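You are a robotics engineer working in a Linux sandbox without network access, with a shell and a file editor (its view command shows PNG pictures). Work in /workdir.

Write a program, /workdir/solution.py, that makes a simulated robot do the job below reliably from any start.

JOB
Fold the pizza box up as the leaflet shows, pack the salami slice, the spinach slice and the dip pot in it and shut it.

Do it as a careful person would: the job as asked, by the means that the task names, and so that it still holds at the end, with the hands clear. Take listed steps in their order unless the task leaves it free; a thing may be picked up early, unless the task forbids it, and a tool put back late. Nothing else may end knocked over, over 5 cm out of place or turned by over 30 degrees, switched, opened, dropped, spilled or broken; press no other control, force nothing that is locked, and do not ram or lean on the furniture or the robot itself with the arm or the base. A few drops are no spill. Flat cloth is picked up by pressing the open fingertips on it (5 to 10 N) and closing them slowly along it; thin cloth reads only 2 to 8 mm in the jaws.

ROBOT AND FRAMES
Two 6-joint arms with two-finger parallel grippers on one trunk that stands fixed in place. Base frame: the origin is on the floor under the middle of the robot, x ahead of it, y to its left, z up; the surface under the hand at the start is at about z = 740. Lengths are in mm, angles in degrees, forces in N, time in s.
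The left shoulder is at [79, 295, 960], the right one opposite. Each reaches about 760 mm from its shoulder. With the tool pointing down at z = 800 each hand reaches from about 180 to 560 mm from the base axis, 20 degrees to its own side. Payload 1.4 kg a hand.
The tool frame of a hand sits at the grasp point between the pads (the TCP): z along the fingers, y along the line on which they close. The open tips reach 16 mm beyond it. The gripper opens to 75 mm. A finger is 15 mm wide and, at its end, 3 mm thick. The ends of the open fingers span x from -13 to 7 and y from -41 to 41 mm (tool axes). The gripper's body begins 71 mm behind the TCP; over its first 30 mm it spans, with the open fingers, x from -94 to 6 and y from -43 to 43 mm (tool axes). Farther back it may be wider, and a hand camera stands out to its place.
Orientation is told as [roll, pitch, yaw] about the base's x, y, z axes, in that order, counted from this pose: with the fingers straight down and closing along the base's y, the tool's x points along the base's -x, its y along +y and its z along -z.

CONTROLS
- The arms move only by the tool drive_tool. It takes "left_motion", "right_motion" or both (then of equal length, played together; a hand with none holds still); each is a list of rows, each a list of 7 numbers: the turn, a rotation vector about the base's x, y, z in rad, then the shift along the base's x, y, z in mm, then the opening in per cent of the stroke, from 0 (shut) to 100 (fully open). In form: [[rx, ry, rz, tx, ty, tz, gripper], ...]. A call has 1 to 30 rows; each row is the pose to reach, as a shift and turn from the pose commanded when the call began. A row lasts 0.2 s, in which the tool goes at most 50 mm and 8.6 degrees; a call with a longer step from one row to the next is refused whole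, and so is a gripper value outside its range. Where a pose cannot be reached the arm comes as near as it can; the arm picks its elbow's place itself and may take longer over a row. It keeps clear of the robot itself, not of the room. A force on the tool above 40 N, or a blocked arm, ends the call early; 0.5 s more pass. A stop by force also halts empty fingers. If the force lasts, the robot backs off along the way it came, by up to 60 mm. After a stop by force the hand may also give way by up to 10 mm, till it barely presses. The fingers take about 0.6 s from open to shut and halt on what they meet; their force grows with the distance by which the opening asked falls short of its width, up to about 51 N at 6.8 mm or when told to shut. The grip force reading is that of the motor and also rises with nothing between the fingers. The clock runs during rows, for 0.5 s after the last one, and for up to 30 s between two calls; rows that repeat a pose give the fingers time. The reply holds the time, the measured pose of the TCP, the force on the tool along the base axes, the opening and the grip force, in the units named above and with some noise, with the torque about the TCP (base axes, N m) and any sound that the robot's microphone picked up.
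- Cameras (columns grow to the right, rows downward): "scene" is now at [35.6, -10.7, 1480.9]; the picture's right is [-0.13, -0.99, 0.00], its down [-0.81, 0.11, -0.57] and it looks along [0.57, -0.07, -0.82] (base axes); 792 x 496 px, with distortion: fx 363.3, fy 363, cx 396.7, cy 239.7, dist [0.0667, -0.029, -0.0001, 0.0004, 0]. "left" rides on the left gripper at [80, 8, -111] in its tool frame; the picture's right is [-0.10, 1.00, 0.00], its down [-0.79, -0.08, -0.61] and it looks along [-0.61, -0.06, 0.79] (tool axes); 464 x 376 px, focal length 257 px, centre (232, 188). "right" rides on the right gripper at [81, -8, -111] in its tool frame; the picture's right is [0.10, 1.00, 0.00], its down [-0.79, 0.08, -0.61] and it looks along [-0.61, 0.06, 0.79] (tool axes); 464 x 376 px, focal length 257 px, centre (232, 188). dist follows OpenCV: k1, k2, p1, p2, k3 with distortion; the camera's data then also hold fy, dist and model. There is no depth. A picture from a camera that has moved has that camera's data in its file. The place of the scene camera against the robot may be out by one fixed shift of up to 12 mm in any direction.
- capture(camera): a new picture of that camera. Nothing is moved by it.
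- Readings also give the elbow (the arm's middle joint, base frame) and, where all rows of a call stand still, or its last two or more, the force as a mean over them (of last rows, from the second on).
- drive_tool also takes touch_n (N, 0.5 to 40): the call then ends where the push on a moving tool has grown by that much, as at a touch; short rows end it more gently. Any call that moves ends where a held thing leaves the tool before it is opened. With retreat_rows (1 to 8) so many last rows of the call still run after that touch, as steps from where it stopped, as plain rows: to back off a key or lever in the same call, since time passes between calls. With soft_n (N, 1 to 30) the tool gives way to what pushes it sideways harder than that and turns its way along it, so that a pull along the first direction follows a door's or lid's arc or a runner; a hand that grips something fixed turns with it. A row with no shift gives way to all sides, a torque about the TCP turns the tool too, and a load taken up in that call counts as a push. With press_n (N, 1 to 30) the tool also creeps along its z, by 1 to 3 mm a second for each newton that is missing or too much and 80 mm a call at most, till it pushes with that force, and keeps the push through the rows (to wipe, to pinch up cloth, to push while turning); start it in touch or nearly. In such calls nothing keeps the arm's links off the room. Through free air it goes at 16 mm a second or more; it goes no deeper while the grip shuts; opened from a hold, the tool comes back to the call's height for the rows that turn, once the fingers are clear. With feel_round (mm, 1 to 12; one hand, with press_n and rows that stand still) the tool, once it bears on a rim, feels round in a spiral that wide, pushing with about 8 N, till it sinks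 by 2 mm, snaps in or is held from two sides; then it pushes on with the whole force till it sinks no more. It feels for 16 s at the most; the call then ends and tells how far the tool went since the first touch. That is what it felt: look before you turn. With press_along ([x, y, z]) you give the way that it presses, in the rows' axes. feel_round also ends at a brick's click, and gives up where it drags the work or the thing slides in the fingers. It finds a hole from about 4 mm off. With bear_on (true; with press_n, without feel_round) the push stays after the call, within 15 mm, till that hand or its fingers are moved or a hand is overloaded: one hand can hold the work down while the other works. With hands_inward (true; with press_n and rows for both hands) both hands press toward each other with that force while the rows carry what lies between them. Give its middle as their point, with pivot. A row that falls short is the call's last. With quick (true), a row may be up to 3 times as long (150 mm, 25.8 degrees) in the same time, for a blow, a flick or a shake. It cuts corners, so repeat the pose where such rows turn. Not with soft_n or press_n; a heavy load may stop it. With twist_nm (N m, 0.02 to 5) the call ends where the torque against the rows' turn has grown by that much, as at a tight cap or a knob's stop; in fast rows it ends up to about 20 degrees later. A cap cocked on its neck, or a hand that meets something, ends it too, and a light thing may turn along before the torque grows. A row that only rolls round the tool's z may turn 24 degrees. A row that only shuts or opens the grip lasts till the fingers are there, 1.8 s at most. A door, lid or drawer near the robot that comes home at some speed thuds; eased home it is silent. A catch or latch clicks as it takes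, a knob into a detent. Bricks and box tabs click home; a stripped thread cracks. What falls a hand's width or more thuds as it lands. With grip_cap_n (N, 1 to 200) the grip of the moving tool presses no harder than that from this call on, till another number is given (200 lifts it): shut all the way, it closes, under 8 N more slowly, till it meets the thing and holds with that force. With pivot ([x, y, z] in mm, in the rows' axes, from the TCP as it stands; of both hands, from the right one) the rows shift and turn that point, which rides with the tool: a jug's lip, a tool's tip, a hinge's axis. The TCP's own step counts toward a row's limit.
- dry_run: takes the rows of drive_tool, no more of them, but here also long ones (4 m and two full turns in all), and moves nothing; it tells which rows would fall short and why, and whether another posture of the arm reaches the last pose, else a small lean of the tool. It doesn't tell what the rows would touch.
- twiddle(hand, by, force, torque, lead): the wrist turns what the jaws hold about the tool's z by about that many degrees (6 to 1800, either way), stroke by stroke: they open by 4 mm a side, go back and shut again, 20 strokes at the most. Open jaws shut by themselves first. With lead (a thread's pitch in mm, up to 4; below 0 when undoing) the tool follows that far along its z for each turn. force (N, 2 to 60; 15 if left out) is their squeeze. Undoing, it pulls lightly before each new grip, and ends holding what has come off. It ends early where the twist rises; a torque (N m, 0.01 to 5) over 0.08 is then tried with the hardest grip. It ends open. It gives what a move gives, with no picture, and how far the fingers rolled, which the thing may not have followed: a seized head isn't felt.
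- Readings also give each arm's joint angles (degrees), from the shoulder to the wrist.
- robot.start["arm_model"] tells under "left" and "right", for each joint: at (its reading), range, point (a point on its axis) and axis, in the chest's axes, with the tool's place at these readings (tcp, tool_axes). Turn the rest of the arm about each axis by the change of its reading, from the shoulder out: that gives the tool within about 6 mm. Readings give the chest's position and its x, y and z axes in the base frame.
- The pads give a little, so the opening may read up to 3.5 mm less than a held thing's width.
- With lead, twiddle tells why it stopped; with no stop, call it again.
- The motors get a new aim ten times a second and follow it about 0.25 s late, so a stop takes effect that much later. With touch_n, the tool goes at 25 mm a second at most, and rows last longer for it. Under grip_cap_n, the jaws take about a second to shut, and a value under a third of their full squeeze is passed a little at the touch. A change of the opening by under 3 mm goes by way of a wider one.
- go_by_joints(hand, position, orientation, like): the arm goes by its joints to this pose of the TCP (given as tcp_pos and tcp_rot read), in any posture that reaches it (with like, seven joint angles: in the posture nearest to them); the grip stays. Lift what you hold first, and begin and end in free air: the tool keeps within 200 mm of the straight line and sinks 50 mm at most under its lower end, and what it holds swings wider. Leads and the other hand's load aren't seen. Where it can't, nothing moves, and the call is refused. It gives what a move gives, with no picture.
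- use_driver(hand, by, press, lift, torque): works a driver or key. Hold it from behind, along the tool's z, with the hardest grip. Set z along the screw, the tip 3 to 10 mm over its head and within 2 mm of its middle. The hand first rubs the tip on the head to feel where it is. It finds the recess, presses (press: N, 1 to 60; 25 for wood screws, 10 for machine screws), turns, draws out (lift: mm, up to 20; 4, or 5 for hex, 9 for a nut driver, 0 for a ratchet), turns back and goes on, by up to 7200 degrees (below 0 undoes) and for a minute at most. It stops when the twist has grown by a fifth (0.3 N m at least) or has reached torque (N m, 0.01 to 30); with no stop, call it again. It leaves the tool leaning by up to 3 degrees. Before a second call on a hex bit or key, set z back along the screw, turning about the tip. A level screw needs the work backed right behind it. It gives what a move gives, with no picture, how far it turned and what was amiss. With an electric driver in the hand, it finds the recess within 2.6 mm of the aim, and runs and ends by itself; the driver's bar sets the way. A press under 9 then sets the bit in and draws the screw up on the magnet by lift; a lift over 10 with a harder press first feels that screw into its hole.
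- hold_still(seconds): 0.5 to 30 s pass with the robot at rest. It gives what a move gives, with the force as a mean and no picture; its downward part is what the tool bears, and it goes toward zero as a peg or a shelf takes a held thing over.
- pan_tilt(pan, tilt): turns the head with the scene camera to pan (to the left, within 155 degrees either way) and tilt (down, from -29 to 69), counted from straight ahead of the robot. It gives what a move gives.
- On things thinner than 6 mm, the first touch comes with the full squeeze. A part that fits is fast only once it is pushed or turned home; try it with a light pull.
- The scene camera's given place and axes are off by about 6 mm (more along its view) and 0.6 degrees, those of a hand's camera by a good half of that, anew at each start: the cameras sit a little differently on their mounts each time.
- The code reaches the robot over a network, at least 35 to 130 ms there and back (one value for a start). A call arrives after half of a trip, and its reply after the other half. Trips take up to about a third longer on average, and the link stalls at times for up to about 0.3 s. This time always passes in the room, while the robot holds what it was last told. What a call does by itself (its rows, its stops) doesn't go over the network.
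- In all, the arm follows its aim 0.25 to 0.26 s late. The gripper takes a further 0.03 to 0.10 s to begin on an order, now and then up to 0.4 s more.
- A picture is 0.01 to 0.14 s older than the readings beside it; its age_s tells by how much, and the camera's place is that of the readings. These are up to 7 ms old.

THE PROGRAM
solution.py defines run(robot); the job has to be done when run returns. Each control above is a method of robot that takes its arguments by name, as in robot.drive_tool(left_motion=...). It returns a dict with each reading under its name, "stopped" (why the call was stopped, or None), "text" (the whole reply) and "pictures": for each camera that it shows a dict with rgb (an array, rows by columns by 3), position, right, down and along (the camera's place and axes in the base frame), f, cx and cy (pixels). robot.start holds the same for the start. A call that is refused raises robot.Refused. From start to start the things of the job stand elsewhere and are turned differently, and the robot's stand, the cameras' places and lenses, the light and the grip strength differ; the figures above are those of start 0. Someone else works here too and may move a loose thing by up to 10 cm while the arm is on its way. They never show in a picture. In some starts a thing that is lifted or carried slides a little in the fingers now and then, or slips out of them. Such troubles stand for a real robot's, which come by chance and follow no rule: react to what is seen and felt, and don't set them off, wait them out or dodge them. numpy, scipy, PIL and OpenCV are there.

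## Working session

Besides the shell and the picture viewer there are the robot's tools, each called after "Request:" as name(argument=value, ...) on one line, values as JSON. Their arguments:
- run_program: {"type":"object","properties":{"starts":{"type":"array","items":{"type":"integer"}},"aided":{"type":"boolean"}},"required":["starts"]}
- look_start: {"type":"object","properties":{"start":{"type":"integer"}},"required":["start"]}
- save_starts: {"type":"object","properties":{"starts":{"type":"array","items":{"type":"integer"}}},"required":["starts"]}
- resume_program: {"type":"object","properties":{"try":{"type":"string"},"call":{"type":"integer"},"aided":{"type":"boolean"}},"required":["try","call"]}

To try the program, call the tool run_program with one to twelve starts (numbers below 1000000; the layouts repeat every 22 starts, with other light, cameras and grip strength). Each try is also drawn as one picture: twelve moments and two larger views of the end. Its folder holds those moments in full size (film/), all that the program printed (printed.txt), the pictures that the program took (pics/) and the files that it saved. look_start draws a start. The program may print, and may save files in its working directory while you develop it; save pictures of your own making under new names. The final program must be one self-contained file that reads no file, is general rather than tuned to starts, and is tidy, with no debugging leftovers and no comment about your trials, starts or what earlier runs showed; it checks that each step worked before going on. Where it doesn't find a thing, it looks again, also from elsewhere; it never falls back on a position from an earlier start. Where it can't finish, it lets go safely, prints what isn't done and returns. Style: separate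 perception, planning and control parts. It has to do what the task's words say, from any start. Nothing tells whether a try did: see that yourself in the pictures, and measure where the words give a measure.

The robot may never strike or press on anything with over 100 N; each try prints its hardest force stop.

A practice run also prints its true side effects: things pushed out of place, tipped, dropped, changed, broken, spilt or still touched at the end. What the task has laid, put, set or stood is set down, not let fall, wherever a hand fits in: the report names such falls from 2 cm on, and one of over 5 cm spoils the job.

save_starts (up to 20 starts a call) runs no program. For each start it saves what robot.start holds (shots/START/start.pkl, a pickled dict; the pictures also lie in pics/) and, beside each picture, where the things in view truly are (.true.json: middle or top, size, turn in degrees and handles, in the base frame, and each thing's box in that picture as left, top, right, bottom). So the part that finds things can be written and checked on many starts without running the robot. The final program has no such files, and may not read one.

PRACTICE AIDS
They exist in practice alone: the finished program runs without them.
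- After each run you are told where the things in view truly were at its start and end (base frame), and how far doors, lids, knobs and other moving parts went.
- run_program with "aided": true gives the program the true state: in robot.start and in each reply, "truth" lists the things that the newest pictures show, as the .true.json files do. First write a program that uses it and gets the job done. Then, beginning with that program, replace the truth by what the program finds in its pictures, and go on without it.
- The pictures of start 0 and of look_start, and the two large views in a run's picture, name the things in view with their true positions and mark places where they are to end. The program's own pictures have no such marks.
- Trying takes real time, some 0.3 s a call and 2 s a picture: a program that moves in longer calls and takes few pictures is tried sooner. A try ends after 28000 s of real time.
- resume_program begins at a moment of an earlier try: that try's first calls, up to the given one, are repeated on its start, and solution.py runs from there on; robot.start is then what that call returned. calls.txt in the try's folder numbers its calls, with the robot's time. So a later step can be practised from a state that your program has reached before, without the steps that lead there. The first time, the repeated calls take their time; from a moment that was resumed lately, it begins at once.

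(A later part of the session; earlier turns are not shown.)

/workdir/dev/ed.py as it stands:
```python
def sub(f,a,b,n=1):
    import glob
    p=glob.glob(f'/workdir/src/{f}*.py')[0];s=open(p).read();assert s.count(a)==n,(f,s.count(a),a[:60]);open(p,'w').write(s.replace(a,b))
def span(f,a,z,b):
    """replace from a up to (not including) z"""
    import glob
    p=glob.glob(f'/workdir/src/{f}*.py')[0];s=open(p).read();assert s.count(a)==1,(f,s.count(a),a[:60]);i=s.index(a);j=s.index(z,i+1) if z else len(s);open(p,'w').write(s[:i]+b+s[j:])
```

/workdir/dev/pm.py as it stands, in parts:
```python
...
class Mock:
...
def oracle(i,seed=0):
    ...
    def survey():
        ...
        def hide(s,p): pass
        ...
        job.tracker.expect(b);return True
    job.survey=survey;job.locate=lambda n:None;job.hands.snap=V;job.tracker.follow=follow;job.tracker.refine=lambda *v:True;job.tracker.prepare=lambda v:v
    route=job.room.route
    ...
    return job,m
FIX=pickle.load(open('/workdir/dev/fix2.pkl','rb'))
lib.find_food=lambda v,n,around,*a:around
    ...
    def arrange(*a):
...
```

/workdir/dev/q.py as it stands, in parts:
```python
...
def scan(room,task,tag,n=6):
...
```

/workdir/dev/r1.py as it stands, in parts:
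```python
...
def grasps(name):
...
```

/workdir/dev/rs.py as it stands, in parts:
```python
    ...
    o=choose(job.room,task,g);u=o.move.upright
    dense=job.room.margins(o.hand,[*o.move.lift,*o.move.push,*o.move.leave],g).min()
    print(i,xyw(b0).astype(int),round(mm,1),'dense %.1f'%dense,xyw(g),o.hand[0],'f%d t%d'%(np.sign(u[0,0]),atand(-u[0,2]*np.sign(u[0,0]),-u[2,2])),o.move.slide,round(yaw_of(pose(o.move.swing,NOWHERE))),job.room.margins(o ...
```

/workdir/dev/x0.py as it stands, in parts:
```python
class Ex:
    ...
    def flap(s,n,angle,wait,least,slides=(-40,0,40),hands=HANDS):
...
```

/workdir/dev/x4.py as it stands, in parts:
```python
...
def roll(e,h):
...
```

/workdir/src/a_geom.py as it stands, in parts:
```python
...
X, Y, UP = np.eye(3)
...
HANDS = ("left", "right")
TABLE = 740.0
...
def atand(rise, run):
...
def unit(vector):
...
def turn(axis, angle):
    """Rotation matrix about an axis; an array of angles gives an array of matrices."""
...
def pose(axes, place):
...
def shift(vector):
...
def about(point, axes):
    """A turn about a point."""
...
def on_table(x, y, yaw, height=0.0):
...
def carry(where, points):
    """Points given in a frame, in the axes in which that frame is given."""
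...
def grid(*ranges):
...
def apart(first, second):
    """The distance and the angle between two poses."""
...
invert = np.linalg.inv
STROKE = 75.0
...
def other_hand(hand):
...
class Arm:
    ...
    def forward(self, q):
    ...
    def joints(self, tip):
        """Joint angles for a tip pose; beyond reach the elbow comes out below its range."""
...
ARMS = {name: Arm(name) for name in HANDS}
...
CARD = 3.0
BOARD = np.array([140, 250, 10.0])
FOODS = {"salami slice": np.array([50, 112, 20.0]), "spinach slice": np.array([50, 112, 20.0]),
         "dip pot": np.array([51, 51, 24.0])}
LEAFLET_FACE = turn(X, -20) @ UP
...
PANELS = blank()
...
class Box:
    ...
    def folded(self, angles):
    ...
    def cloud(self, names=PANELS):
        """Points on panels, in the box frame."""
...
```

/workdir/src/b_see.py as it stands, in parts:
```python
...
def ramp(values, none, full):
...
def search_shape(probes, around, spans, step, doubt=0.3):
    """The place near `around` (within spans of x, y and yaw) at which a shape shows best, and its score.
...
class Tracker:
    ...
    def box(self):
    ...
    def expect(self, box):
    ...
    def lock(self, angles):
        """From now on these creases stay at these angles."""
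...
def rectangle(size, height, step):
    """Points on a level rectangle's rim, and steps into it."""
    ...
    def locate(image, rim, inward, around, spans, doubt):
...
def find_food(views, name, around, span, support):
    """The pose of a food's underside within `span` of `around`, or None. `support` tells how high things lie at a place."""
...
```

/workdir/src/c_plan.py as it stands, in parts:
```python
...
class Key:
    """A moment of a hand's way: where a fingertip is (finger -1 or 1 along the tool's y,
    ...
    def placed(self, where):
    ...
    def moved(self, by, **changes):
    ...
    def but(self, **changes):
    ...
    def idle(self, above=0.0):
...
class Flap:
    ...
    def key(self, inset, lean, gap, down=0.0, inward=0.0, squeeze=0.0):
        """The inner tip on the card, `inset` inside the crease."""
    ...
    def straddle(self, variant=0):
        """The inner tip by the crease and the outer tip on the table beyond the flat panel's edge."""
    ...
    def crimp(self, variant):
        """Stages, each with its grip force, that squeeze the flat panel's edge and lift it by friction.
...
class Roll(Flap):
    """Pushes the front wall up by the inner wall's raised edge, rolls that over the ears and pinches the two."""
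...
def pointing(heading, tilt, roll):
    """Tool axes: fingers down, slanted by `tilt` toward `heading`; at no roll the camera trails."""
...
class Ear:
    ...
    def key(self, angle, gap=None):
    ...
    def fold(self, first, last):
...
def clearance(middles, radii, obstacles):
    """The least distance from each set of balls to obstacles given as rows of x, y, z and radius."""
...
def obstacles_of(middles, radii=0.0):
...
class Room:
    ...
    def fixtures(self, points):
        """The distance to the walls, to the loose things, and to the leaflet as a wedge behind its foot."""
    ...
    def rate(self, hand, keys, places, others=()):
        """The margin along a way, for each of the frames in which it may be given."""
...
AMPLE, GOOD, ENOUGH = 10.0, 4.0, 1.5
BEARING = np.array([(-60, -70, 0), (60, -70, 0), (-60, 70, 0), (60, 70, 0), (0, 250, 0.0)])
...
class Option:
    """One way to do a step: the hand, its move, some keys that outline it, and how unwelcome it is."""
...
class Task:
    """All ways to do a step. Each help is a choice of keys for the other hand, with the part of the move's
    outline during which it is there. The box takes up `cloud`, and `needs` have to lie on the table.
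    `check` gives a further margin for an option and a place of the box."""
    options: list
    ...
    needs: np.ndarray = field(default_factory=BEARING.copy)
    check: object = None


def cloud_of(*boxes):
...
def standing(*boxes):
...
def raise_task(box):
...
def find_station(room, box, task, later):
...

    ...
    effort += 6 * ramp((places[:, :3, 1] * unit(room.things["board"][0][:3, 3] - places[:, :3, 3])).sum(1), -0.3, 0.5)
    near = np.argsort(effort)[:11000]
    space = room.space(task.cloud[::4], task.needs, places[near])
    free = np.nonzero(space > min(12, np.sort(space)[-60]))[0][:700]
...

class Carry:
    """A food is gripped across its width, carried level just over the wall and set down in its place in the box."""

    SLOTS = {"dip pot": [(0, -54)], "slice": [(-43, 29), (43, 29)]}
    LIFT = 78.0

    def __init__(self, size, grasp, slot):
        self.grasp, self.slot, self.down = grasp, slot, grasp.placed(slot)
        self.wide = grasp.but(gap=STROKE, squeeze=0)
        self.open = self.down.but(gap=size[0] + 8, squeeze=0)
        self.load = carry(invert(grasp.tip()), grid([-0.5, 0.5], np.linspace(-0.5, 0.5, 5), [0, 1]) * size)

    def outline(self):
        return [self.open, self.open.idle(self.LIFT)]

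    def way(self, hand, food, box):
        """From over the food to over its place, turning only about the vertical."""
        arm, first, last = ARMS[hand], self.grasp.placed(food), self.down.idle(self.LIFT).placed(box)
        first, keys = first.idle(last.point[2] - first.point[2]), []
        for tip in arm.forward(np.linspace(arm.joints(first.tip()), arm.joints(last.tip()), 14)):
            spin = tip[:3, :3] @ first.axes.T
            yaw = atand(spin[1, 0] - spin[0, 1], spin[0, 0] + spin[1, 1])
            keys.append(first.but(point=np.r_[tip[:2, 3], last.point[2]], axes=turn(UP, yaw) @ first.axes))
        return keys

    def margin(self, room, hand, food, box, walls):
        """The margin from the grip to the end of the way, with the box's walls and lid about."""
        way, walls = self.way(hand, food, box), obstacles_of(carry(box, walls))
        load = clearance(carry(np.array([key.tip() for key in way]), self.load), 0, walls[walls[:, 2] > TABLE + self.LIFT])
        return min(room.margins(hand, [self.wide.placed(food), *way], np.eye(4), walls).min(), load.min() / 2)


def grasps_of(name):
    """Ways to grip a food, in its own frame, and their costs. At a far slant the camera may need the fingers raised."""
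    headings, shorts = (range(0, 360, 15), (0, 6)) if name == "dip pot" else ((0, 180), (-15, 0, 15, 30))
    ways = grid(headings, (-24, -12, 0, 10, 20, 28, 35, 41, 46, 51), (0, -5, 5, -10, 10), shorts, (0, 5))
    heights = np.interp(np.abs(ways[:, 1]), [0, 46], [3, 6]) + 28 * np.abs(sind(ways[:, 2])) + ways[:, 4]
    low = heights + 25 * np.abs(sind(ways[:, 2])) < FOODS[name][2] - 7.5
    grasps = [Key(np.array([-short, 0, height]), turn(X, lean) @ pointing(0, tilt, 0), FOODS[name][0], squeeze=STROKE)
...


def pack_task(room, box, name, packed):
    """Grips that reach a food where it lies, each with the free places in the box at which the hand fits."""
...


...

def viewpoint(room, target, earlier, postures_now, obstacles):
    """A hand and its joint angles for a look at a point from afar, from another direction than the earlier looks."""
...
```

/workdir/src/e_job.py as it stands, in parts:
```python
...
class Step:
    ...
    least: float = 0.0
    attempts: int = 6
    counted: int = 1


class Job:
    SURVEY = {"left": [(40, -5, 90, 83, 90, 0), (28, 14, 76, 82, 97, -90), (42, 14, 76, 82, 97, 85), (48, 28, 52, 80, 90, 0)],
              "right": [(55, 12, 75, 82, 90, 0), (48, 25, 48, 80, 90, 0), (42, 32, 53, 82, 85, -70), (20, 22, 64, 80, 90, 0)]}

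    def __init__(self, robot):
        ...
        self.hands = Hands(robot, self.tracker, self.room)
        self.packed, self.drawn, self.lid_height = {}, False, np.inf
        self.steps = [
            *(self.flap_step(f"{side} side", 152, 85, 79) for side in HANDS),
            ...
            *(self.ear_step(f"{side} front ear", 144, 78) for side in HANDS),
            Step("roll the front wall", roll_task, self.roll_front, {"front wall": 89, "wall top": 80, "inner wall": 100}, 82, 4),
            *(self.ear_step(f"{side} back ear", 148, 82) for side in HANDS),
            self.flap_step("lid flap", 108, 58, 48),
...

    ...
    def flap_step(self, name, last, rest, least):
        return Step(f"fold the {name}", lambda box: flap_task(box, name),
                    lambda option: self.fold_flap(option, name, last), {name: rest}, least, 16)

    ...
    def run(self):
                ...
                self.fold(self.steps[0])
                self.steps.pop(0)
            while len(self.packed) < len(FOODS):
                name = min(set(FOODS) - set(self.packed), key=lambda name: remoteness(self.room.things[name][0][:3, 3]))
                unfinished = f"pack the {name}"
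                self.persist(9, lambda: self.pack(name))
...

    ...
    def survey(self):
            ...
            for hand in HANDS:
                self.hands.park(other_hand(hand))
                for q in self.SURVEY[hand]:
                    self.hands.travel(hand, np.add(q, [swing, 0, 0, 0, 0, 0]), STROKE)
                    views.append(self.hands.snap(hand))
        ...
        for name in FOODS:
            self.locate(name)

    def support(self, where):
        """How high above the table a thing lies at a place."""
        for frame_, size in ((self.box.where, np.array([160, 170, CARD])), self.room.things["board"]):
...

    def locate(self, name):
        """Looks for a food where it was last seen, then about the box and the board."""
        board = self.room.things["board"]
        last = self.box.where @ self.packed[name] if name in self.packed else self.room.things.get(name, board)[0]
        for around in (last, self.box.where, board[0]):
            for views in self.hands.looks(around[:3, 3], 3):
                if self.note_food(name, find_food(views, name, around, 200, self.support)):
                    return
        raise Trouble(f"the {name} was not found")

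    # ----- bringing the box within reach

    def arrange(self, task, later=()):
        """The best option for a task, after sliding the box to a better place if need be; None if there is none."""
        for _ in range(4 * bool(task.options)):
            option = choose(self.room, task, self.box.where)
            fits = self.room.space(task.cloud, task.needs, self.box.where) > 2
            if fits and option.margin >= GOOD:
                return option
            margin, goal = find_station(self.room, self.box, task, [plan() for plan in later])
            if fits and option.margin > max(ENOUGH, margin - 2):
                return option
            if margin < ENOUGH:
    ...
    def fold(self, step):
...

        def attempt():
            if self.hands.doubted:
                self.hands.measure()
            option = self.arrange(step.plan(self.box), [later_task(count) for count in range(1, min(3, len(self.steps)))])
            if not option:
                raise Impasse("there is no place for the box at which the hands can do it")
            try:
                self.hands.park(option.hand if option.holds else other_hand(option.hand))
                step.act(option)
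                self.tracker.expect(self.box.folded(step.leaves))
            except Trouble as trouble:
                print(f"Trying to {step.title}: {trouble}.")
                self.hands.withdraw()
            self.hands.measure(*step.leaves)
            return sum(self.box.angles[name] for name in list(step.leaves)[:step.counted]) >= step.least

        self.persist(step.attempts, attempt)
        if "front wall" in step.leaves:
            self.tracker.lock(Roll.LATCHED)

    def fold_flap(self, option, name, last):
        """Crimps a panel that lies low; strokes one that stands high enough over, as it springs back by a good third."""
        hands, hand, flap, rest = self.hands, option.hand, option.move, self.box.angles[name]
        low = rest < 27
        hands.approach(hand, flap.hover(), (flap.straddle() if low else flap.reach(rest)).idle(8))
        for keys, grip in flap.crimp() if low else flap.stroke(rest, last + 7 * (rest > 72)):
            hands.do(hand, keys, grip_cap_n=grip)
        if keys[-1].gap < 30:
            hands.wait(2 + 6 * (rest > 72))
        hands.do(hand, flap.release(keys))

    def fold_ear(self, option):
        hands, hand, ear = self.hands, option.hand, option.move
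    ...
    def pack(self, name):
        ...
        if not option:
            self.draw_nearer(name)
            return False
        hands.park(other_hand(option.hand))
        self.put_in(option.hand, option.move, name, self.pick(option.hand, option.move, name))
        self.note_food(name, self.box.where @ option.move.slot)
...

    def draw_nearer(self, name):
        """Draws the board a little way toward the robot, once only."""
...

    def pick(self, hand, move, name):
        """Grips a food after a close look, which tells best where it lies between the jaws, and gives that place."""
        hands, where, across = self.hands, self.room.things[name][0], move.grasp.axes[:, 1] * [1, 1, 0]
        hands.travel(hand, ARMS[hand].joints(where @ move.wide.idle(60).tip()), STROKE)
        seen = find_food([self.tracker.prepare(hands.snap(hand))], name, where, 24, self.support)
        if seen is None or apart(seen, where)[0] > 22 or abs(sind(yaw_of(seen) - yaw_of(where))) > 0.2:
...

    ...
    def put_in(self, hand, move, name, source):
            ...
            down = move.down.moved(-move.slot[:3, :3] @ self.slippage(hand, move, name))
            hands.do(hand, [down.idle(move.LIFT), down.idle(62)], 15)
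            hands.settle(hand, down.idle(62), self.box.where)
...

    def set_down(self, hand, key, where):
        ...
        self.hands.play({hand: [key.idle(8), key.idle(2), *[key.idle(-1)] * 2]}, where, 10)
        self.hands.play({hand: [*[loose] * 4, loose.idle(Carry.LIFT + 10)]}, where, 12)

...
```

```bash
cd /workdir; sed -n 132,147p src/b_see.py; sed -n 349,440p src/b_see.py; cat dev/fm.py; cd dev; ./py fm.py 089 | cut -c1-200
```

```text
def search_shape(probes, around, spans, step, doubt=0.3):
    """The place near `around` (within spans of x, y and yaw) at which a shape shows best, and its score.
    Each probe is a view, an image that is bright on the shape, points on its rim and steps into it."""
    moves = grid(*(np.arange(-(span // size), span // size + 1) * size for span, size in zip(spans, (step, step, step / 2.5))))
    places = around @ on_table(*moves.T, -TABLE)
    scores = -((moves / np.maximum(spans, 1)) ** 2).sum(1)
    for view, image, rim, inward in probes:
        for part in np.array_split(np.arange(len(places)), 1 + len(places) // 1000):
            inside, outside = (view.project(rim + sense * inward, places[part]) for sense in (1, -1))
            contrast = view.read(image, inside) - view.read(image, outside)
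            scores[part] += ((contrast - doubt) * view.shows(inside) * view.shows(outside)).sum(1)
    return places[scores.argmax()], scores.max()




def rectangle(size, height, step):
    """Points on a level rectangle's rim, and steps into it."""
    rim, inward = [], []
    for across, along in ((X, Y), (-X, Y), (Y, X), (-Y, X)):
        half = np.r_[size[:2], 0] / 2
        for t in np.arange(step / 2 - half @ along, half @ along, step):
            rim.append(half * across + t * along + height * UP)
            inward.append(-across)
    return np.array(rim), np.array(inward)


def find_fixtures(views, box):
    """The table's near right corner and the leaflet's foot (x along them, y away from the robot), and the board."""
    for view in views:
        for panel in PANELS.values():
            view.hide(carry(box.where, panel.corners))

    def locate(image, rim, inward, around, spans, doubt):
        for step, reach in ((16, 12), (4, 5)):
            probes = [(view, image(view), rim, reach * inward) for view in views]
            around, score = search_shape(probes, around, spans, step, doubt)
            spans = np.minimum(spans, (24, 24, 8))
        return around if score > 4 else None

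    wall = locate(lambda view: 0.2 * view.wood - view.grey, grid([0], np.arange(-180, 181, 15), [0]), -X, on_table(600, -350, -67), (240, 240, 39), 0.3)
    if wall is None:
        return None, None, None
    rows = (invert(wall) @ box.where)[1, 3] - np.arange(0, 400, 5)
    ground = grid(np.arange(-1000, -10, 15), rows, [0]).reshape(-1, len(rows), 3)
    woodiness = sum(((view.read(view.wood, pixels) - 0.4) * view.shows(pixels)).sum(0)
                    for view in views for pixels in [view.project(ground, wall)])
    corner = wall @ shift(rows[np.cumsum(woodiness - 0.1).argmax()] * Y)
    foot, side = grid(np.arange(-195, 196, 30), [0], [0]), np.arange(20, 150, 30)[:, None] * LEAFLET_FACE
    leaflet = locate(lambda view: view.white, np.vstack([foot, side - 210 * X, side + 210 * X]),
                     np.repeat([LEAFLET_FACE, X, -X], [len(foot), len(side), len(side)], 0), corner @ shift([-580, 440, 0]), (360, 180, 25), 0.3)
    board = locate(lambda view: -view.wood - view.white, *rectangle(BOARD, BOARD[2], 30), corner @ shift([-220, 250, 0]), (200, 280, 90), 0.15)
    return corner, leaflet, board


def food_images(view, name):
    """Where a picture has the colours of a slice or of the pot's label, and those that only this food has."""
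    red, green, blue = np.moveaxis(view.rgb + 0.02, -1, 0)
    if name == "dip pot":
        label = ramp(green / red, 1.1, 1.3) * ramp(blue / red, 0.9, 1.05)
        return label, label
    table = np.median(np.r_[(green - blue)[view.wood > 0.35], [0.13] * 3000])
    baked = np.maximum(ramp(green - blue, 1.15 * table, 1.65 * table), ramp(red - blue, 3 * table, 3.6 * table)).astype(np.float32)
    if name == "salami slice":
        return baked, ramp(green / red, 0.58, 0.48)
    leaves = ramp(green / red, 1.0, 1.15) * ramp(blue / red, 0.95, 0.8)
    return np.maximum(baked, leaves), leaves


SLICE = np.vstack([grid([-24.5, 24.5], [-56, 52], [0, 17]), grid([-24, 24], [54], [15]), grid([-22, 22], [48], [20])])
LABEL = turn(UP, np.arange(0, 360, 10)) @ [21, 0, 24]


def silhouette(view, solid, where, reach):
    """Points round a convex solid as a view shows it, and steps into it."""
    pixels = view.project(solid, where)
    hull = cv2.convexHull(pixels.astype(np.float32), returnPoints=False)[:, 0]
    hull = np.r_[hull, hull[0]]
    lengths = np.r_[0, np.cumsum(np.linalg.norm(np.diff(pixels[hull], axis=0), axis=1))]
    rim = np.column_stack([np.interp(np.linspace(0, lengths[-1], 50), lengths, axis) for axis in solid[hull].T])
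    across = unit(np.cross(np.gradient(rim, axis=0), rim - view.rays(view.centre, where)[0]) + 1e-9)
    return rim, reach * across * np.sign((across * (solid.mean(0) - rim)).sum(1))[:, None]


def find_food(views, name, around, span, support):
    """The pose of a food's underside within `span` of `around`, or None. `support` tells how high things lie at a place."""
    solid, swing = (LABEL, 0) if name == "dip pot" else (SLICE, 90)
    marks = grid([-12, -6, 0, 6, 12], np.linspace(-0.3, 0.3, 9) * FOODS[name][1], [solid[1, 2]])
    images = [food_images(view, name) for view in views]

    def fit(start, reach, spans, step):
        return search_shape([(view, shape, *silhouette(view, solid, start, reach)) for view, (shape, _) in zip(views, images)],
                            start, spans, step, 0.15)

    rim, inward = rectangle(FOODS[name], solid[1, 2], 12) if swing else (LABEL, -unit(LABEL * [1, 1, 0]))
    probes = [probe for view, (shape, own) in zip(views, images) for probe in ((view, shape, rim, 7 * inward), (view, own, marks + 25 * X, -25 * X))]
    around = search_shape(probes, on_table(*around[:2, 3], yaw_of(around), support(around)), (span, span, swing), 8, 0.15)[0]
    starts = [fit(around @ on_table(0, 0, flip, -TABLE), 4, (24, 24, swing / 8), 4)[0] for flip in {0, 2 * swing}]
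    where, score = max((fit(start, 2, (4, 4, swing / 40), 1) for start in starts), key=lambda found: found[1])
    pixels = [view.project(marks, where) for view in views]
    marked = max((view.read(own, at) * view.shows(at)).mean() for view, (_, own), at in zip(views, images, pixels))
    return where if score > 5 and marked > 0.1 else None
from lib import *
for R in sorted(glob.glob('/workdir/runs/%s_start*'%sys.argv[1])):
    L=pickle.load(open(R+'/log.pkl','rb'));P={};o=[]
    for e in L:
        for n in FOODS:
            if n in e['T']:
                c=np.array(e['T'][n]['centre']);d=np.linalg.norm(c-P.setdefault(n,c))
                if 2.5<d and c[2]>759 and c[2]<763: o.append('%d:%s%.0f'%(e['n'],n[:3],d));P[n]=c
    print(R[-2:],*o[:12])
23 818:sal36 818:spi35 818:dip36
27
29 600:sal6 600:spi6 600:dip6
30 943:sal9 943:spi9 944:sal4 944:spi4
31
32
33 750:sal27 750:spi28
44
46
47 866:spi3 914:dip206
50 1080:dip3
57 836:sal16
```

```bash
cd /workdir/dev; cat > /tmp/e4.py <<'EOF'
import sys;sys.path.insert(0,'/workdir/dev')
from ed import *
span('c','class Carry:','def grasps_of(','''class Carry:
    """A food is gripped across its width, carried level at a height, and set down in its slot in the box or on the board."""

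    SLOTS = {"dip pot": [(0, -54)], "slice": [(-43, 29), (43, 29)]}

    def __init__(self, size, grasp, slot, lift=78.0):
        self.grasp, self.slot, self.lift, self.down = grasp, slot, lift, grasp.placed(slot)
        self.wide = grasp.but(gap=STROKE, squeeze=0)
        self.open = self.down.but(gap=size[0] + 8, squeeze=0)
        self.load = carry(invert(grasp.tip()), grid([-0.5, 0.5], np.linspace(-0.5, 0.5, 5), [0, 1]) * size)

    def outline(self):
        return [self.open, self.open.idle(self.lift)]

    def way(self, hand, food, goal):
        """From over the food to over its slot in the frame `goal`, turning only about the vertical."""
        arm, first, last = ARMS[hand], self.grasp.placed(food), self.down.idle(self.lift).placed(goal)
        first, keys = first.idle(last.point[2] - first.point[2]), []
        for tip in arm.forward(np.linspace(arm.joints(first.tip()), arm.joints(last.tip()), 14)):
            spin = tip[:3, :3] @ first.axes.T
            yaw = atand(spin[1, 0] - spin[0, 1], spin[0, 0] + spin[1, 1])
            keys.append(first.but(point=np.r_[tip[:2, 3], last.point[2]], axes=turn(UP, yaw) @ first.axes))
        return keys

    def margin(self, room, hand, food, goal, walls):
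        """The margin from the grip to the end of the way, with these points of the box's walls and lid about."""
        way, walls = self.way(hand, food, goal), obstacles_of(walls)
        load = clearance(carry(np.array([key.tip() for key in way]), self.load), 0, walls[walls[:, 2] > TABLE + self.lift])
        return min(room.margins(hand, [self.wide.placed(food), *way], np.eye(4), walls).min(), load.min() / 2)

    def takes_up(self, hand, food):
        """The large balls of the hand as it grips."""
        arm = ARMS[hand]
        balls = obstacles_of(arm.balls(arm.joints(food @ self.grasp.tip()), STROKE), arm.radii)[:len(arm.shape)]
        return balls[balls[:, 3] >= 20]


''')
span('c','def pack_task(','def viewpoint(','''def reaching(room, name, count):
    """The best grips by which either hand reaches a food where it lies, with their costs."""
    (grasps, costs), where, about_it = grasps_of(name), room.things[name][0], room.around(name)
    for hand in HANDS:
        margins = np.min([about_it.margins(hand, [grasp.idle(above).but(gap=STROKE) for grasp in grasps], where)
                          for above in (0, 60)], 0)
        scores = Option(hand, None, [], costs).score(margins)
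        for index in np.argsort(-scores)[:count]:
            if margins[index] > ENOUGH:
                yield hand, grasps[index], AMPLE - scores[index]


def carry_task(room, box, name, options, goal=None):
    """The task of carrying a food by one of these options, into the box or else to a slot in the frame `goal`."""
    where, about_it, walls = room.things[name][0], room.around(name), standing(box)

    def check(option, place):
        return option.move.margin(about_it, option.hand, where, place if goal is None else goal, carry(place, walls))

    best = min(options, key=lambda option: option.cost, default=None)
    return Task(options, cloud_of(box), (), BEARING[:4] * 1.4, check, best.move.takes_up(best.hand, where) if best else ())


def pack_task(room, box, name, packed):
    """Grips that reach a food, each with the free places in the box at which the hand fits."""
    round_, walls, options = name == "dip pot", standing(box), []
    slots = Carry.SLOTS[name if round_ else "slice"]
    for other in packed.keys() - {"dip pot"}:
        slots = [max(slots, key=lambda slot: np.hypot(*(packed[other][:2, 3] - slot)))]
    for hand, grasp, cost in reaching(room, name, 6 if round_ else 16):
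        for slot, yaw in itertools.product(slots, range(0, 360, 20 if round_ else 180)):
            move = Carry(FOODS[name], grasp, pose(turn(UP, yaw), [*slot, CARD]))
            if hand_room(hand, [move.open.idle(above) for above in (0, 30, 60)], walls, 2).min() > 0:
                options.append(Option(hand, move, move.outline(), cost))
    return carry_task(room, box, name, options)


def awkwardness(name, places):
    """The distance of a food from the arm that grips it best. A slice counts as farther if it lies across the way."""
    ways = np.array([(places[..., :3, 3] - arm.base)[..., :2] for arm in ARMS.values()])
    across = (unit(ways) * places[..., :2, 0]).sum(-1) * (name != "dip pot")
    return (np.linalg.norm(ways, axis=-1) + 130 * across ** 2).min(0)


def relay_task(room, box, name):
    """Grips that take a far food to a handier place on the board. The box need only stay within reach and out of the way."""
    board, about_it, options = room.things["board"][0], room.around(name), []
    slots = on_table(*grid(range(-36, 37, 12), range(-96, 97, 12), range(0, 360, 10)).T, BOARD[2] - TABLE)
    gains = awkwardness(name, room.things[name][0]) - awkwardness(name, board @ slots)
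    gains *= about_it.fixtures(carry(board @ slots, rectangle(FOODS[name], 10, 20)[0])).min(-1) > 25
    for hand, grasp, cost in reaching(room, name, 10):
        scores = gains * (about_it.rate(hand, [grasp.but(gap=STROKE), grasp.idle(60)], board @ slots) > GOOD + 1)
        if scores.max() > 20:
            move = Carry(FOODS[name], grasp, slots[scores.argmax()], 32)
            options += [Option(hand, move, [Key(70 * UP, pointing(heading, 0, 0), 0)], cost - scores.max() / 8)
                        for heading in range(0, 360, 120)]
    return carry_task(room, box, name, options, board)


''')
sub('c','''    `check` gives a further margin for an option and a place of the box."""''','''    `check` gives a further margin for an option and a place of the box, which had better keep clear of `shuns`."""''')
sub('c','''    check: object = None
''','''    check: object = None
    shuns: np.ndarray = ()
''')
sub('c','''    near = np.argsort(effort)[:11000]
''','''    effort += 8 * ramp(clearance(carry(places, task.cloud[::12]), 0, task.shuns), 30, 10)
    near = np.argsort(effort)[:11000]
''')
span('e','    def draw_nearer(','    def pick(','''    def relay(self, name):
        """Lays a food that no hand can pack from where it lies in a handier place on the board."""
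        option = self.arrange(relay_task(self.room, self.box, name))
        if not option:
            raise Trouble(f"the {name} cannot be reached")
        hand, move, board = option.hand, option.move, self.room.things["board"][0]
        source = self.pick(hand, move, name)
        self.hands.play({hand: move.way(hand, source, board)}, np.eye(4), 15)
        self.check_grip(hand, move)
        self.set_down(hand, move.down, board)
        self.note_food(name, board @ move.slot)

''')
sub('e','            self.draw_nearer(name)\n','            self.relay(name)\n')
sub('e','''        hands.park(other_hand(option.hand))
        self.put_in(''','''        self.put_in(''')
sub('e','''        hands.travel(hand, ARMS[hand].joints(where @ move.wide.idle(60).tip()), STROKE)
''','''        hands.park(other_hand(hand))
        hands.travel(hand, ARMS[hand].joints(where @ move.wide.idle(60).tip()), STROKE)
''')
sub('e','move.LIFT','move.lift')
sub('e','loose.idle(Carry.LIFT + 10)','loose.idle(80)')
sub('e','remoteness(self.room.things[name][0][:3, 3])','awkwardness(name, self.room.things[name][0])')
# board finder
span('b','def find_fixtures(','    wall = locate(','''def find_shape(views, image, rim, inward, around, spans, doubt):
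    """The place of a large shape, sought coarsely and then finely, or None."""
    for step, reach in ((16, 12), (4, 5)):
        around, score = search_shape([(view, image(view), rim, reach * inward) for view in views], around, spans, step, doubt)
        spans = np.minimum(spans, (24, 24, 8))
    return around if score > 4 else None


def find_board(views, around, spans):
    return find_shape(views, lambda view: -view.wood - view.white, *rectangle(BOARD, BOARD[2], 30), around, spans, 0.15)


def find_fixtures(views, box):
    """The table's near right corner and the leaflet's foot (x along them, y away from the robot), and the board."""
    for view in views:
        for panel in PANELS.values():
            view.hide(carry(box.where, panel.corners))
''')
sub('b','''    wall = locate(lambda view: 0.2 * view.wood - view.grey, grid([0], np.arange(-180, 181, 15), [0]), -X, on_table(600, -350, -67), (240, 240, 39), 0.3)''',
'''    wall = find_shape(views, lambda view: 0.2 * view.wood - view.grey, grid([0], np.arange(-180, 181, 15), [0]), -X,
                      on_table(600, -350, -67), (240, 240, 39), 0.3)''')
span('b','    leaflet = locate(','def food_images','''    leaflet = find_shape(views, lambda view: view.white, np.vstack([foot, side - 210 * X, side + 210 * X]),
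                         np.repeat([LEAFLET_FACE, X, -X], [len(foot), len(side), len(side)], 0),
                         corner @ shift([-580, 440, 0]), (360, 180, 25), 0.3)
    return corner, leaflet, find_board(views, corner @ shift([-220, 250, 0]), (200, 280, 90))


''')
span('e','    def locate(self, name):','    # ----- bringing','''    def locate(self, name):
        """Looks for a food where it was last seen, then about the box and the board. Gives how far it has moved."""
        board = self.room.things["board"]
        last = self.box.where @ self.packed[name] if name in self.packed else self.room.things.get(name, board)[0]
        for around in (last, self.box.where, board[0]):
            for views in self.hands.looks(around[:3, 3], 3):
                where = find_food(views, name, around, 200, self.support)
                if self.note_food(name, where):
                    return apart(where, last)[0]
        raise Trouble(f"the {name} was not found")

    def review_board(self):
        """Finds the board and the foods on it anew."""
        things = self.room.things
        *_, views = self.hands.looks(things["board"][0][:3, 3], 2)
        board = find_board(views, things["board"][0], (112, 112, 20))
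        if board is not None:
            things["board"] = (board, BOARD)
        for name in FOODS.keys() & things.keys():
            self.note_food(name, find_food(views, name, things[name][0], 120, self.support))

''')
sub('e','''        self.locate(name)
        if name in self.packed:
            return True
''','''        if self.locate(name) > 18:
            self.review_board()
        if name in self.packed:
            return True
''')
EOF
python3 /tmp/e4.py; sed -i "/plan_drag/d" pm.py; sed -i "s/job.locate=lambda n:None/job.locate=lambda n:0/; s/^watch('plan_slide'.*/&\nwatch('relay_task',lambda r,a:'RELAY%d'%len(r.options))/" pm.py; cat /tmp/rs.txt; cat /tmp/vt.txt
```

```text
0 [328 199  45] 6.0 dense 8.4 [510. 100.  40.] l f-1 t10 62.0 34 [15 10  9 15 15 15 15 15 16 12  9 14 17 16  8 12] 26s
1 [401 229  56] 9.4 dense 6.4 [390.  60.  20.] l f-1 t0 62.0 17 [11  9 10 13 16 16 16 16 17 16 11 12 15 16 11 10] 40s
33 669 2 True [-1.6  0.6  0.3] ('right lid wing',) [(24, 30)] 3.6
```

```bash
cd /workdir; sed -n 229,348p src/b_see.py
```

```text
class Tracker:
    """One Gaussian belief about the box's place, its creases, and the errors of both arms and their cameras."""

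    CREASES = [name for name in PANELS if name != "floor" and not name.endswith("tab")]
    PLACE, ANGLES, ERRORS = slice(0, 3), slice(3, 17), {"left": slice(17, 32), "right": slice(32, 47)}
    FINGERTIPS = np.array([[4, -39.5, -1.5], [4, 39.5, -1.5]])

    def __init__(self):
        self.state = np.r_[350, np.zeros(46)]
        self.covariance = np.diag(np.r_[[0.3] * 17, Arm.ERROR_SPREADS, Arm.ERROR_SPREADS] ** 2)
        self.mounts, self.leaflet, self.locked = {}, None, np.zeros(len(self.state), bool)
        self.calibrate_arms()

    @property
    def box(self):
        return self.box_at(self.state)

    def box_at(self, state):
        return Box(on_table(*state[self.PLACE])).folded(dict(zip(self.CREASES, state[self.ANGLES])))

    def camera_at(self, state, view):
        arm, errors = copy.copy(ARMS[view.hand]), state[self.ERRORS[view.hand]]
        arm.calibrate(errors)
        askew = about(self.FINGERTIPS.mean(0), from_vector(errors[12:]))
        return arm.forward(arm.from_motors(view.motors[view.hand])) @ askew @ self.mounts[view.hand]

    def calibrate_arms(self):
        for hand, arm in ARMS.items():
            arm.calibrate(self.state[self.ERRORS[hand]].copy())

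    def find_mount(self, views):
        """Shifts a camera on its hand till the open fingertips show where they do in its first pictures."""
        view = views[0]
        nominal = invert(IDEAL_ARMS[view.hand].forward(view.motors[view.hand])) @ view.camera

        def fingertips(by):
            view.camera = shift(by) @ nominal
            return view.project(self.FINGERTIPS)

        found = find_fingertips(views, fingertips(NOWHERE))
        by = NOWHERE if found is None else least_squares(lambda by: (fingertips(by) - found).ravel(), NOWHERE).x
        self.mounts[view.hand] = shift(by) @ nominal

    def prepare(self, view):
        """Places a view's camera and leaves the robot itself out of its picture."""
        view.camera, other = self.camera_at(self.state, view), ARMS[other_hand(view.hand)]
        view.free[:] = 1
        view.hide_hand(view.camera @ invert(self.mounts[view.hand]), view.gaps[view.hand])
        view.hide_balls(other.balls(other.from_motors(view.motors[other.name]), view.gaps[other.name]), other.radii)
        view.hide(grid(*np.linspace(*BEAM, 9).T))
        if self.leaflet is not None:
            view.hide(carry(self.leaflet, grid(np.linspace(-215, 215, 9), np.linspace(-4, 285, 9)) @ [X, LEAFLET_FACE]))
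        return view

    def expect(self, box):
        angles = [box.angles[name] for name in self.CREASES]
        self.state = np.r_[box.where[:2, 3], yaw_of(box.where), angles, self.state[self.ANGLES.stop:]]

    def lock(self, angles):
        """From now on these creases stay at these angles."""
        self.expect(self.box.folded(angles))
        self.locked[self.ANGLES] = [name in angles for name in self.CREASES]
        self.covariance = self.covariance * np.outer(~self.locked, ~self.locked) + np.diag(0.1 * self.locked)

    def loosen(self, by, unknown=()):
        """Allows for the box having shifted by about that much, and for creases having changed."""
        creases = [6.0 if name in unknown or PANELS[name].parent in unknown else by / 6 for name in self.CREASES]
        self.covariance = self.covariance + np.diag(np.r_[by, by, by / 3, creases, np.zeros(30)] ** 2 * ~self.locked)

    def update(self, view, guess):
        """Takes in a view if it bears out the guess. Gives None where it shows too little to tell."""
        root, target = np.linalg.cholesky(self.covariance), carry(view.camera, 250 * UP)

        def model(values):
            state = self.state + root @ values[6:]
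            jitter = shift(0.5 * values[:3]) @ about(target, from_vector(0.18 * values[3:6]))
            return jitter @ self.camera_at(state, view), self.box_at(state)

        values, spread, shown, fitting = fit_outline(view, guess, model, len(self.state) + 6)
        if fitting < 0.55 * shown - 20:
            return False
        if fitting < 0.55 * shown or shown < 50:
            return None
        self.state, self.covariance = self.state + root @ values[6:], root @ spread[6:, 6:] @ root.T
        self.calibrate_arms()
        return True

    def refine(self, view, by):
        """Takes in a close view of a box that may have shifted by a little; false if it is elsewhere."""
        self.loosen(by)
        return self.update(view, self.box if by < 3 else search_place([view], self.box, 2 * by, by / 2)) is not False

    def follow(self, views, unknown):
        """Finds the box near where it is expected, or else farther off, and the angles of the unknown creases."""
        def fit(guess):
            self.state, self.covariance = state, covariance
            self.loosen(6, unknown)
            self.expect(guess)
            return [view for view in views if self.update(self.prepare(view), self.box)]

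        before, state, covariance = self.box, self.state, self.covariance
        for span, swing in ((30, 9), (140, 50)):
            shapes = [before] + [before.sprung(unknown, 0.55)] * bool(unknown and span > 30)
            starts = [search_place([self.prepare(view) for view in views], shape, span, swing) for shape in shapes]
            starts += [before] * bool(unknown and max(apart(starts[0].where, before.where)) > 8)
            guesses = [search_box(views, start, unknown) for start in starts]
            fitting = fit(guesses[likeness(views, guesses).argmax()])
            for name in unknown[-2:] if fitting else ():
                fitting = fit(search_angles(fitting or views, self.box, [name], 4, by_edges=True))
            if len(fitting) >= 2:
                return True
            self.state, self.covariance = state, covariance
            self.calibrate_arms()
        return False

    def find(self, views):
        """Finds the flat blank anywhere before the robot, and the arms' errors with it. Gives the views that fit."""
        self.covariance[self.PLACE, self.PLACE] += np.diag([30, 30, 8]) ** 2
        self.expect(search_place([self.prepare(view) for view in views[::2]], Box(on_table(350, 50, 0)), 240, 180))
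        return [view for view in views if self.update(view, search_place([self.prepare(view)], self.box, 60, 9))]
```

```bash
cd /workdir/dev; cat > /tmp/e5.py <<'EOF'
import sys;sys.path.insert(0,'/workdir/dev')
from ed import *
sub('e','''    counted: int = 1

''','''    counted: int = 1

    def progress(self, box):
        return sum(box.angles[name] for name in list(self.leaves)[:self.counted])

''')
sub('e','''        self.packed, self.drawn, self.lid_height = {}, False, np.inf
''','''        self.packed, self.variant, self.lid_height = {}, 0, np.inf
        self.roll = Step("roll the front wall", roll_task, self.roll_front, {"front wall": 89, "wall top": 80, "inner wall": 100}, 82)
''')
sub('e','''            Step("roll the front wall", roll_task, self.roll_front, {"front wall": 89, "wall top": 80, "inner wall": 100}, 82, 4),
''','''            self.roll,
''')
sub('e','{name: rest}, least, 16)','{name: rest}, least, 30)')
sub('e','attempts: int = 6','attempts: int = 8')
sub('e','''                self.steps.pop(0)
''','''                self.steps.pop(0)
            unfinished = self.roll.title
            self.check_front()
''')
span('e','        def attempt():\n            if self.hands.doubted','    def fold_flap(','''        def attempt():
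            if self.hands.doubted:
                self.hands.measure(*step.leaves)
            task, before = step.plan(self.box).varied(self.variant), step.progress(self.box)
            option = self.arrange(task, [later_task(count) for count in range(1, min(3, len(self.steps)))])
            if not option:
                raise Impasse("there is no place for the box at which the hands can do it")
            try:
                self.hands.park(option.hand if option.holds else other_hand(option.hand))
                step.act(option)
                self.tracker.expect(self.box.folded(step.leaves))
            except Trouble as trouble:
                print(f"Trying to {step.title}: {trouble}.")
                self.hands.withdraw()
            self.hands.measure(*step.leaves)
            self.variant += step.progress(self.box) < before + 4
            return step.progress(self.box) >= step.least

        self.variant = 0
        self.persist(step.attempts, attempt)
        if step is self.roll:
            self.tracker.lock(Roll.LATCHED)

    def check_front(self):
        """Rolls the front wall once more if it has worked loose."""
        self.tracker.lock({})
        self.persist(2, lambda: self.hands.measure(*self.roll.leaves) or True)
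        if self.roll.progress(self.box) < self.roll.least - 4:
            self.fold(self.roll)
        self.tracker.lock(Roll.LATCHED)

''')
sub('e','(flap.straddle() if low','(flap.straddle(self.variant) if low')
sub('e','flap.crimp() if low','flap.crimp(self.variant) if low')
sub('c','''    shuns: np.ndarray = ()
''','''    shuns: np.ndarray = ()

    def varied(self, variant):
        """After fruitless attempts, other options get their turn."""
        extras = np.random.default_rng(variant // 2).uniform(0, min(2 * (variant // 2), 5), len(self.options))
        return replace(self, options=[replace(option, cost=option.cost + extra) for option, extra in zip(self.options, extras)])
''')
EOF
python3 /tmp/e5.py; sleep 420; cat /tmp/rs.txt; cat /tmp/vt.txt
```

```text
0 [328 199  45] 6.0 dense 8.4 [510. 100.  40.] l f-1 t10 62.0 34 [15 10  9 15 15 15 15 15 16 12  9 14 17 16  8 12] 26s
1 [401 229  56] 9.4 dense 6.4 [390.  60.  20.] l f-1 t0 62.0 17 [11  9 10 13 16 16 16 16 17 16 11 12 15 16 11 10] 40s
2 [393 113  47] 8.1 dense 9.0 [390.   0.  10.] l f-1 t0 0.0 34 [ 9  8 10 11 15 15 15 15 16 18 19 18 17 16 19 15] 26s
3 [352 240  75] 9.5 dense 9.9 [430.   0.  10.] l f-1 t10 -30.0 34 [10 10 11 12 15 14 14 15 16 18 19 18 17 16 19 16] 15s
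4 [282 148  56] -inf dense -33.6 [450. 140.  50.] l f-1 t0 0.0 17 [-21 -34 -32 -26 -15  -2   4   6   0  -1  -9   2   4  16   0 -31] 20s
5 [345 177  41] 1.9 dense -9.0 [410. 160.  30.] l f-1 t10 -62.0 -34 [ 5 13  7  8 12  5  5  8  9 11  3  8 17 17  3  2] 34s
6 [380 190  80] 7.7 dense 8.1 [430.  40.  10.] l f-1 t20 -30.0 34 [ 8  8  9 10 15 13 10 11 10 12 14 15 16 16 13 11] 24s
7 [326 204  47] 6.6 dense 6.6 [430. 120.  20.] l f-1 t10 30.0 34 [10  8  9 16 15 15 15 15 16 15 10 13 13 16 13 17] 30s
8 [391 165  40] 7.1 dense 7.2 [430.  60.  20.] l f-1 t10 30.0 34 [10  7 14 16 15 15 15 15 13 11  7 11 12 16  9 17] 32s
9 [342 168  25] 9.6 dense 9.6 [490.  80.  30.] l f-1 t0 30.0 34 [15 14 10 13 15 15 15 16 17 18 19 19 18 17 19 15] 42s
10 [363 156  55] 7.1 dense 7.1 [450.  80.  30.] l f-1 t0 62.0 34 [ 9  8 12 16 15 15 15 15 16 13  7 11 13 16  9 17] 19s
11 [355 139  27] 11.5 dense 11.5 [430.  40.  20.] l f-1 t0 30.0 34 [12 11 14 16 15 15 15 15 17 17 18 17 18 16 17 17] 35s
12 [349 164  65] 8.7 dense 11.7 [490.  60.  30.] l f-1 t10 30.0 34 [15 11 15 16 15 15 15 15 17 15 15 16 17 16 14 15] 22s
13 [392 114  71] 11.6 dense 12.4 [430.   0.  20.] l f-1 t0 30.0 34 [12 12 16 16 15 15 15 15 17 17 18 17 17 16 16 17] 33s
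14 [397  80  58] 10.1 dense 8.7 [430.  60.  20.] l f-1 t0 0.0 0 [13 12 10 11 17 17 17 17 18 18 19 19 18 18 19 18] 54s
33 669 2 True [-1.6  0.6  0.3] ('right lid wing',) [(24, 30)] 3.6
44 963 2 False [-4.7 19.7  1.1] ('back wall',) [(0, 29), (0, 28)] 28.4
44 966 3 False [-4.7 19.7  1.1] ('back wall',) [(0, 29), (0, 26)] 43.2
44 969 3 False [-3.4 23.6 -4.9] ('back wall',) [(0, 26), (0, 23)] 43.8
44 972 3 False [-3.  23.7 -5.9] ('back wall',) [(0, 26), (0, 23)] 44.7
46 396 2 True [0.3 6.4 0.6] ('front wall',) [(81, 90), (91, 79), (100, 100)] 7.3
47 375 2 True [-1.5  5.2  0.2] ('front wall',) [(89, 90), (27, 78), (108, 100)] 7.4
```

```bash
cd /workdir/dev; pkill -f vt.py; cat > /tmp/q2.py <<'EOF'
from q import *
for i in map(int,sys.argv[1:]):
    job,m=oracle(i);job.survey();box=job.box;room=job.room
    for s in job.steps[:-1]: box=box.folded(s.leaves)
    task=raise_task(box);task.options=task.options[::3];scan(room,task,'%d raise'%i,7)
    scan(room,shut_task(box.folded({'back wall':35,'lid':40})),'shut',7)
EOF
cp /tmp/q2.py q2.py; ./py q2.py 5 4 18; tail -7 /tmp/rs.txt
```

```text
5 raise 1137 283: [ 250  260 -160] 19/3 s10 | [ 310  260 -170] 19/11 s11 | [ 290  320 -170] 19/6 s29 | [370 300 170] 18/7 s16 | [350 340 180] 18/7 s26 | [ 270  360 -160] 18/7 s12 | [ 250  320 -150] 18/3 s12 | 
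shut 4669 536: [550 240 140] 15/-inf s26 | [530 180 130] 15/-inf s8 | [510 240 130] 15/-inf s35 | [490 300 140] 15/-inf s10 | [510 160  30] 15/-4 s10 | [550 200  40] 15/-inf s13 | [550 260  50] 15/-inf s12 | 
4 raise 79 44: [290 200 180] 18/11 s18 | [ 270  260 -170] 18/10 s13 | [ 270  160 -170] 17/9 s13 | [330 220 170] 17/6 s7 | [370 180 160] 17/5 s14 | [430 140 150] 8/5 s14 | [ 250  300 -150] 5/-1 s9 | 
shut 1823 265: [ 310  120 -160] 15/-2 s38 | [ 350  100 -170] 15/10 s15 | [350  60 180] 15/10 s14 | [ 270  140 -170] 15/-inf s14 | [330 120 170] 15/2 s46 | [390  80 160] 15/-inf s9 | [ 330   60 -160] 14/9 s9 | 
18 raise 682 239: [690 120 120] 20/-inf s8 | [ 250  300 -160] 20/8 s8 | [690  80 110] 20/-inf s17 | [690 -20  60] 19/-inf s11 | [330 160 180] 19/12 s20 | [ 250  240 -170] 19/10 s7 | [390 140 170] 19/8 s17 | 
shut 3580 724: [ 410   40 -170] 15/13 s34 | [ 310  100 -160] 15/-2 s31 | [410   0 180] 15/11 s16 | [ 350   80 -170] 15/11 s37 | [ 290  140 -170] 15/-6 s29 | [410  60 170] 15/6 s49 | [330 120 180] 15/5 s48 | 
10 [363 156  55] 7.1 dense 7.1 [450.  80.  30.] l f-1 t0 62.0 34 [ 9  8 12 16 15 15 15 15 16 13  7 11 13 16  9 17] 19s
11 [355 139  27] 11.5 dense 11.5 [430.  40.  20.] l f-1 t0 30.0 34 [12 11 14 16 15 15 15 15 17 17 18 17 18 16 17 17] 35s
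12 [349 164  65] 8.7 dense 11.7 [490.  60.  30.] l f-1 t10 30.0 34 [15 11 15 16 15 15 15 15 17 15 15 16 17 16 14 15] 22s
13 [392 114  71] 11.6 dense 12.4 [430.   0.  20.] l f-1 t0 30.0 34 [12 12 16 16 15 15 15 15 17 17 18 17 17 16 16 17] 33s
14 [397  80  58] 10.1 dense 8.7 [430.  60.  20.] l f-1 t0 0.0 0 [13 12 10 11 17 17 17 17 18 18 19 19 18 18 19 18] 54s
15 [322 103  24] 9.0 dense 17.6 [410.  60.  10.] l f-1 t0 0.0 0 [19 20 19 19 18 18 18 18 18 19 20 19 19 18 19 19] 50s
16 [396  28  29] 10.1 dense 8.7 [430.  60.  20.] l f-1 t0 0.0 0 [13 12 10 11 17 17 17 17 18 18 19 19 18 18 19 18] 82s
```

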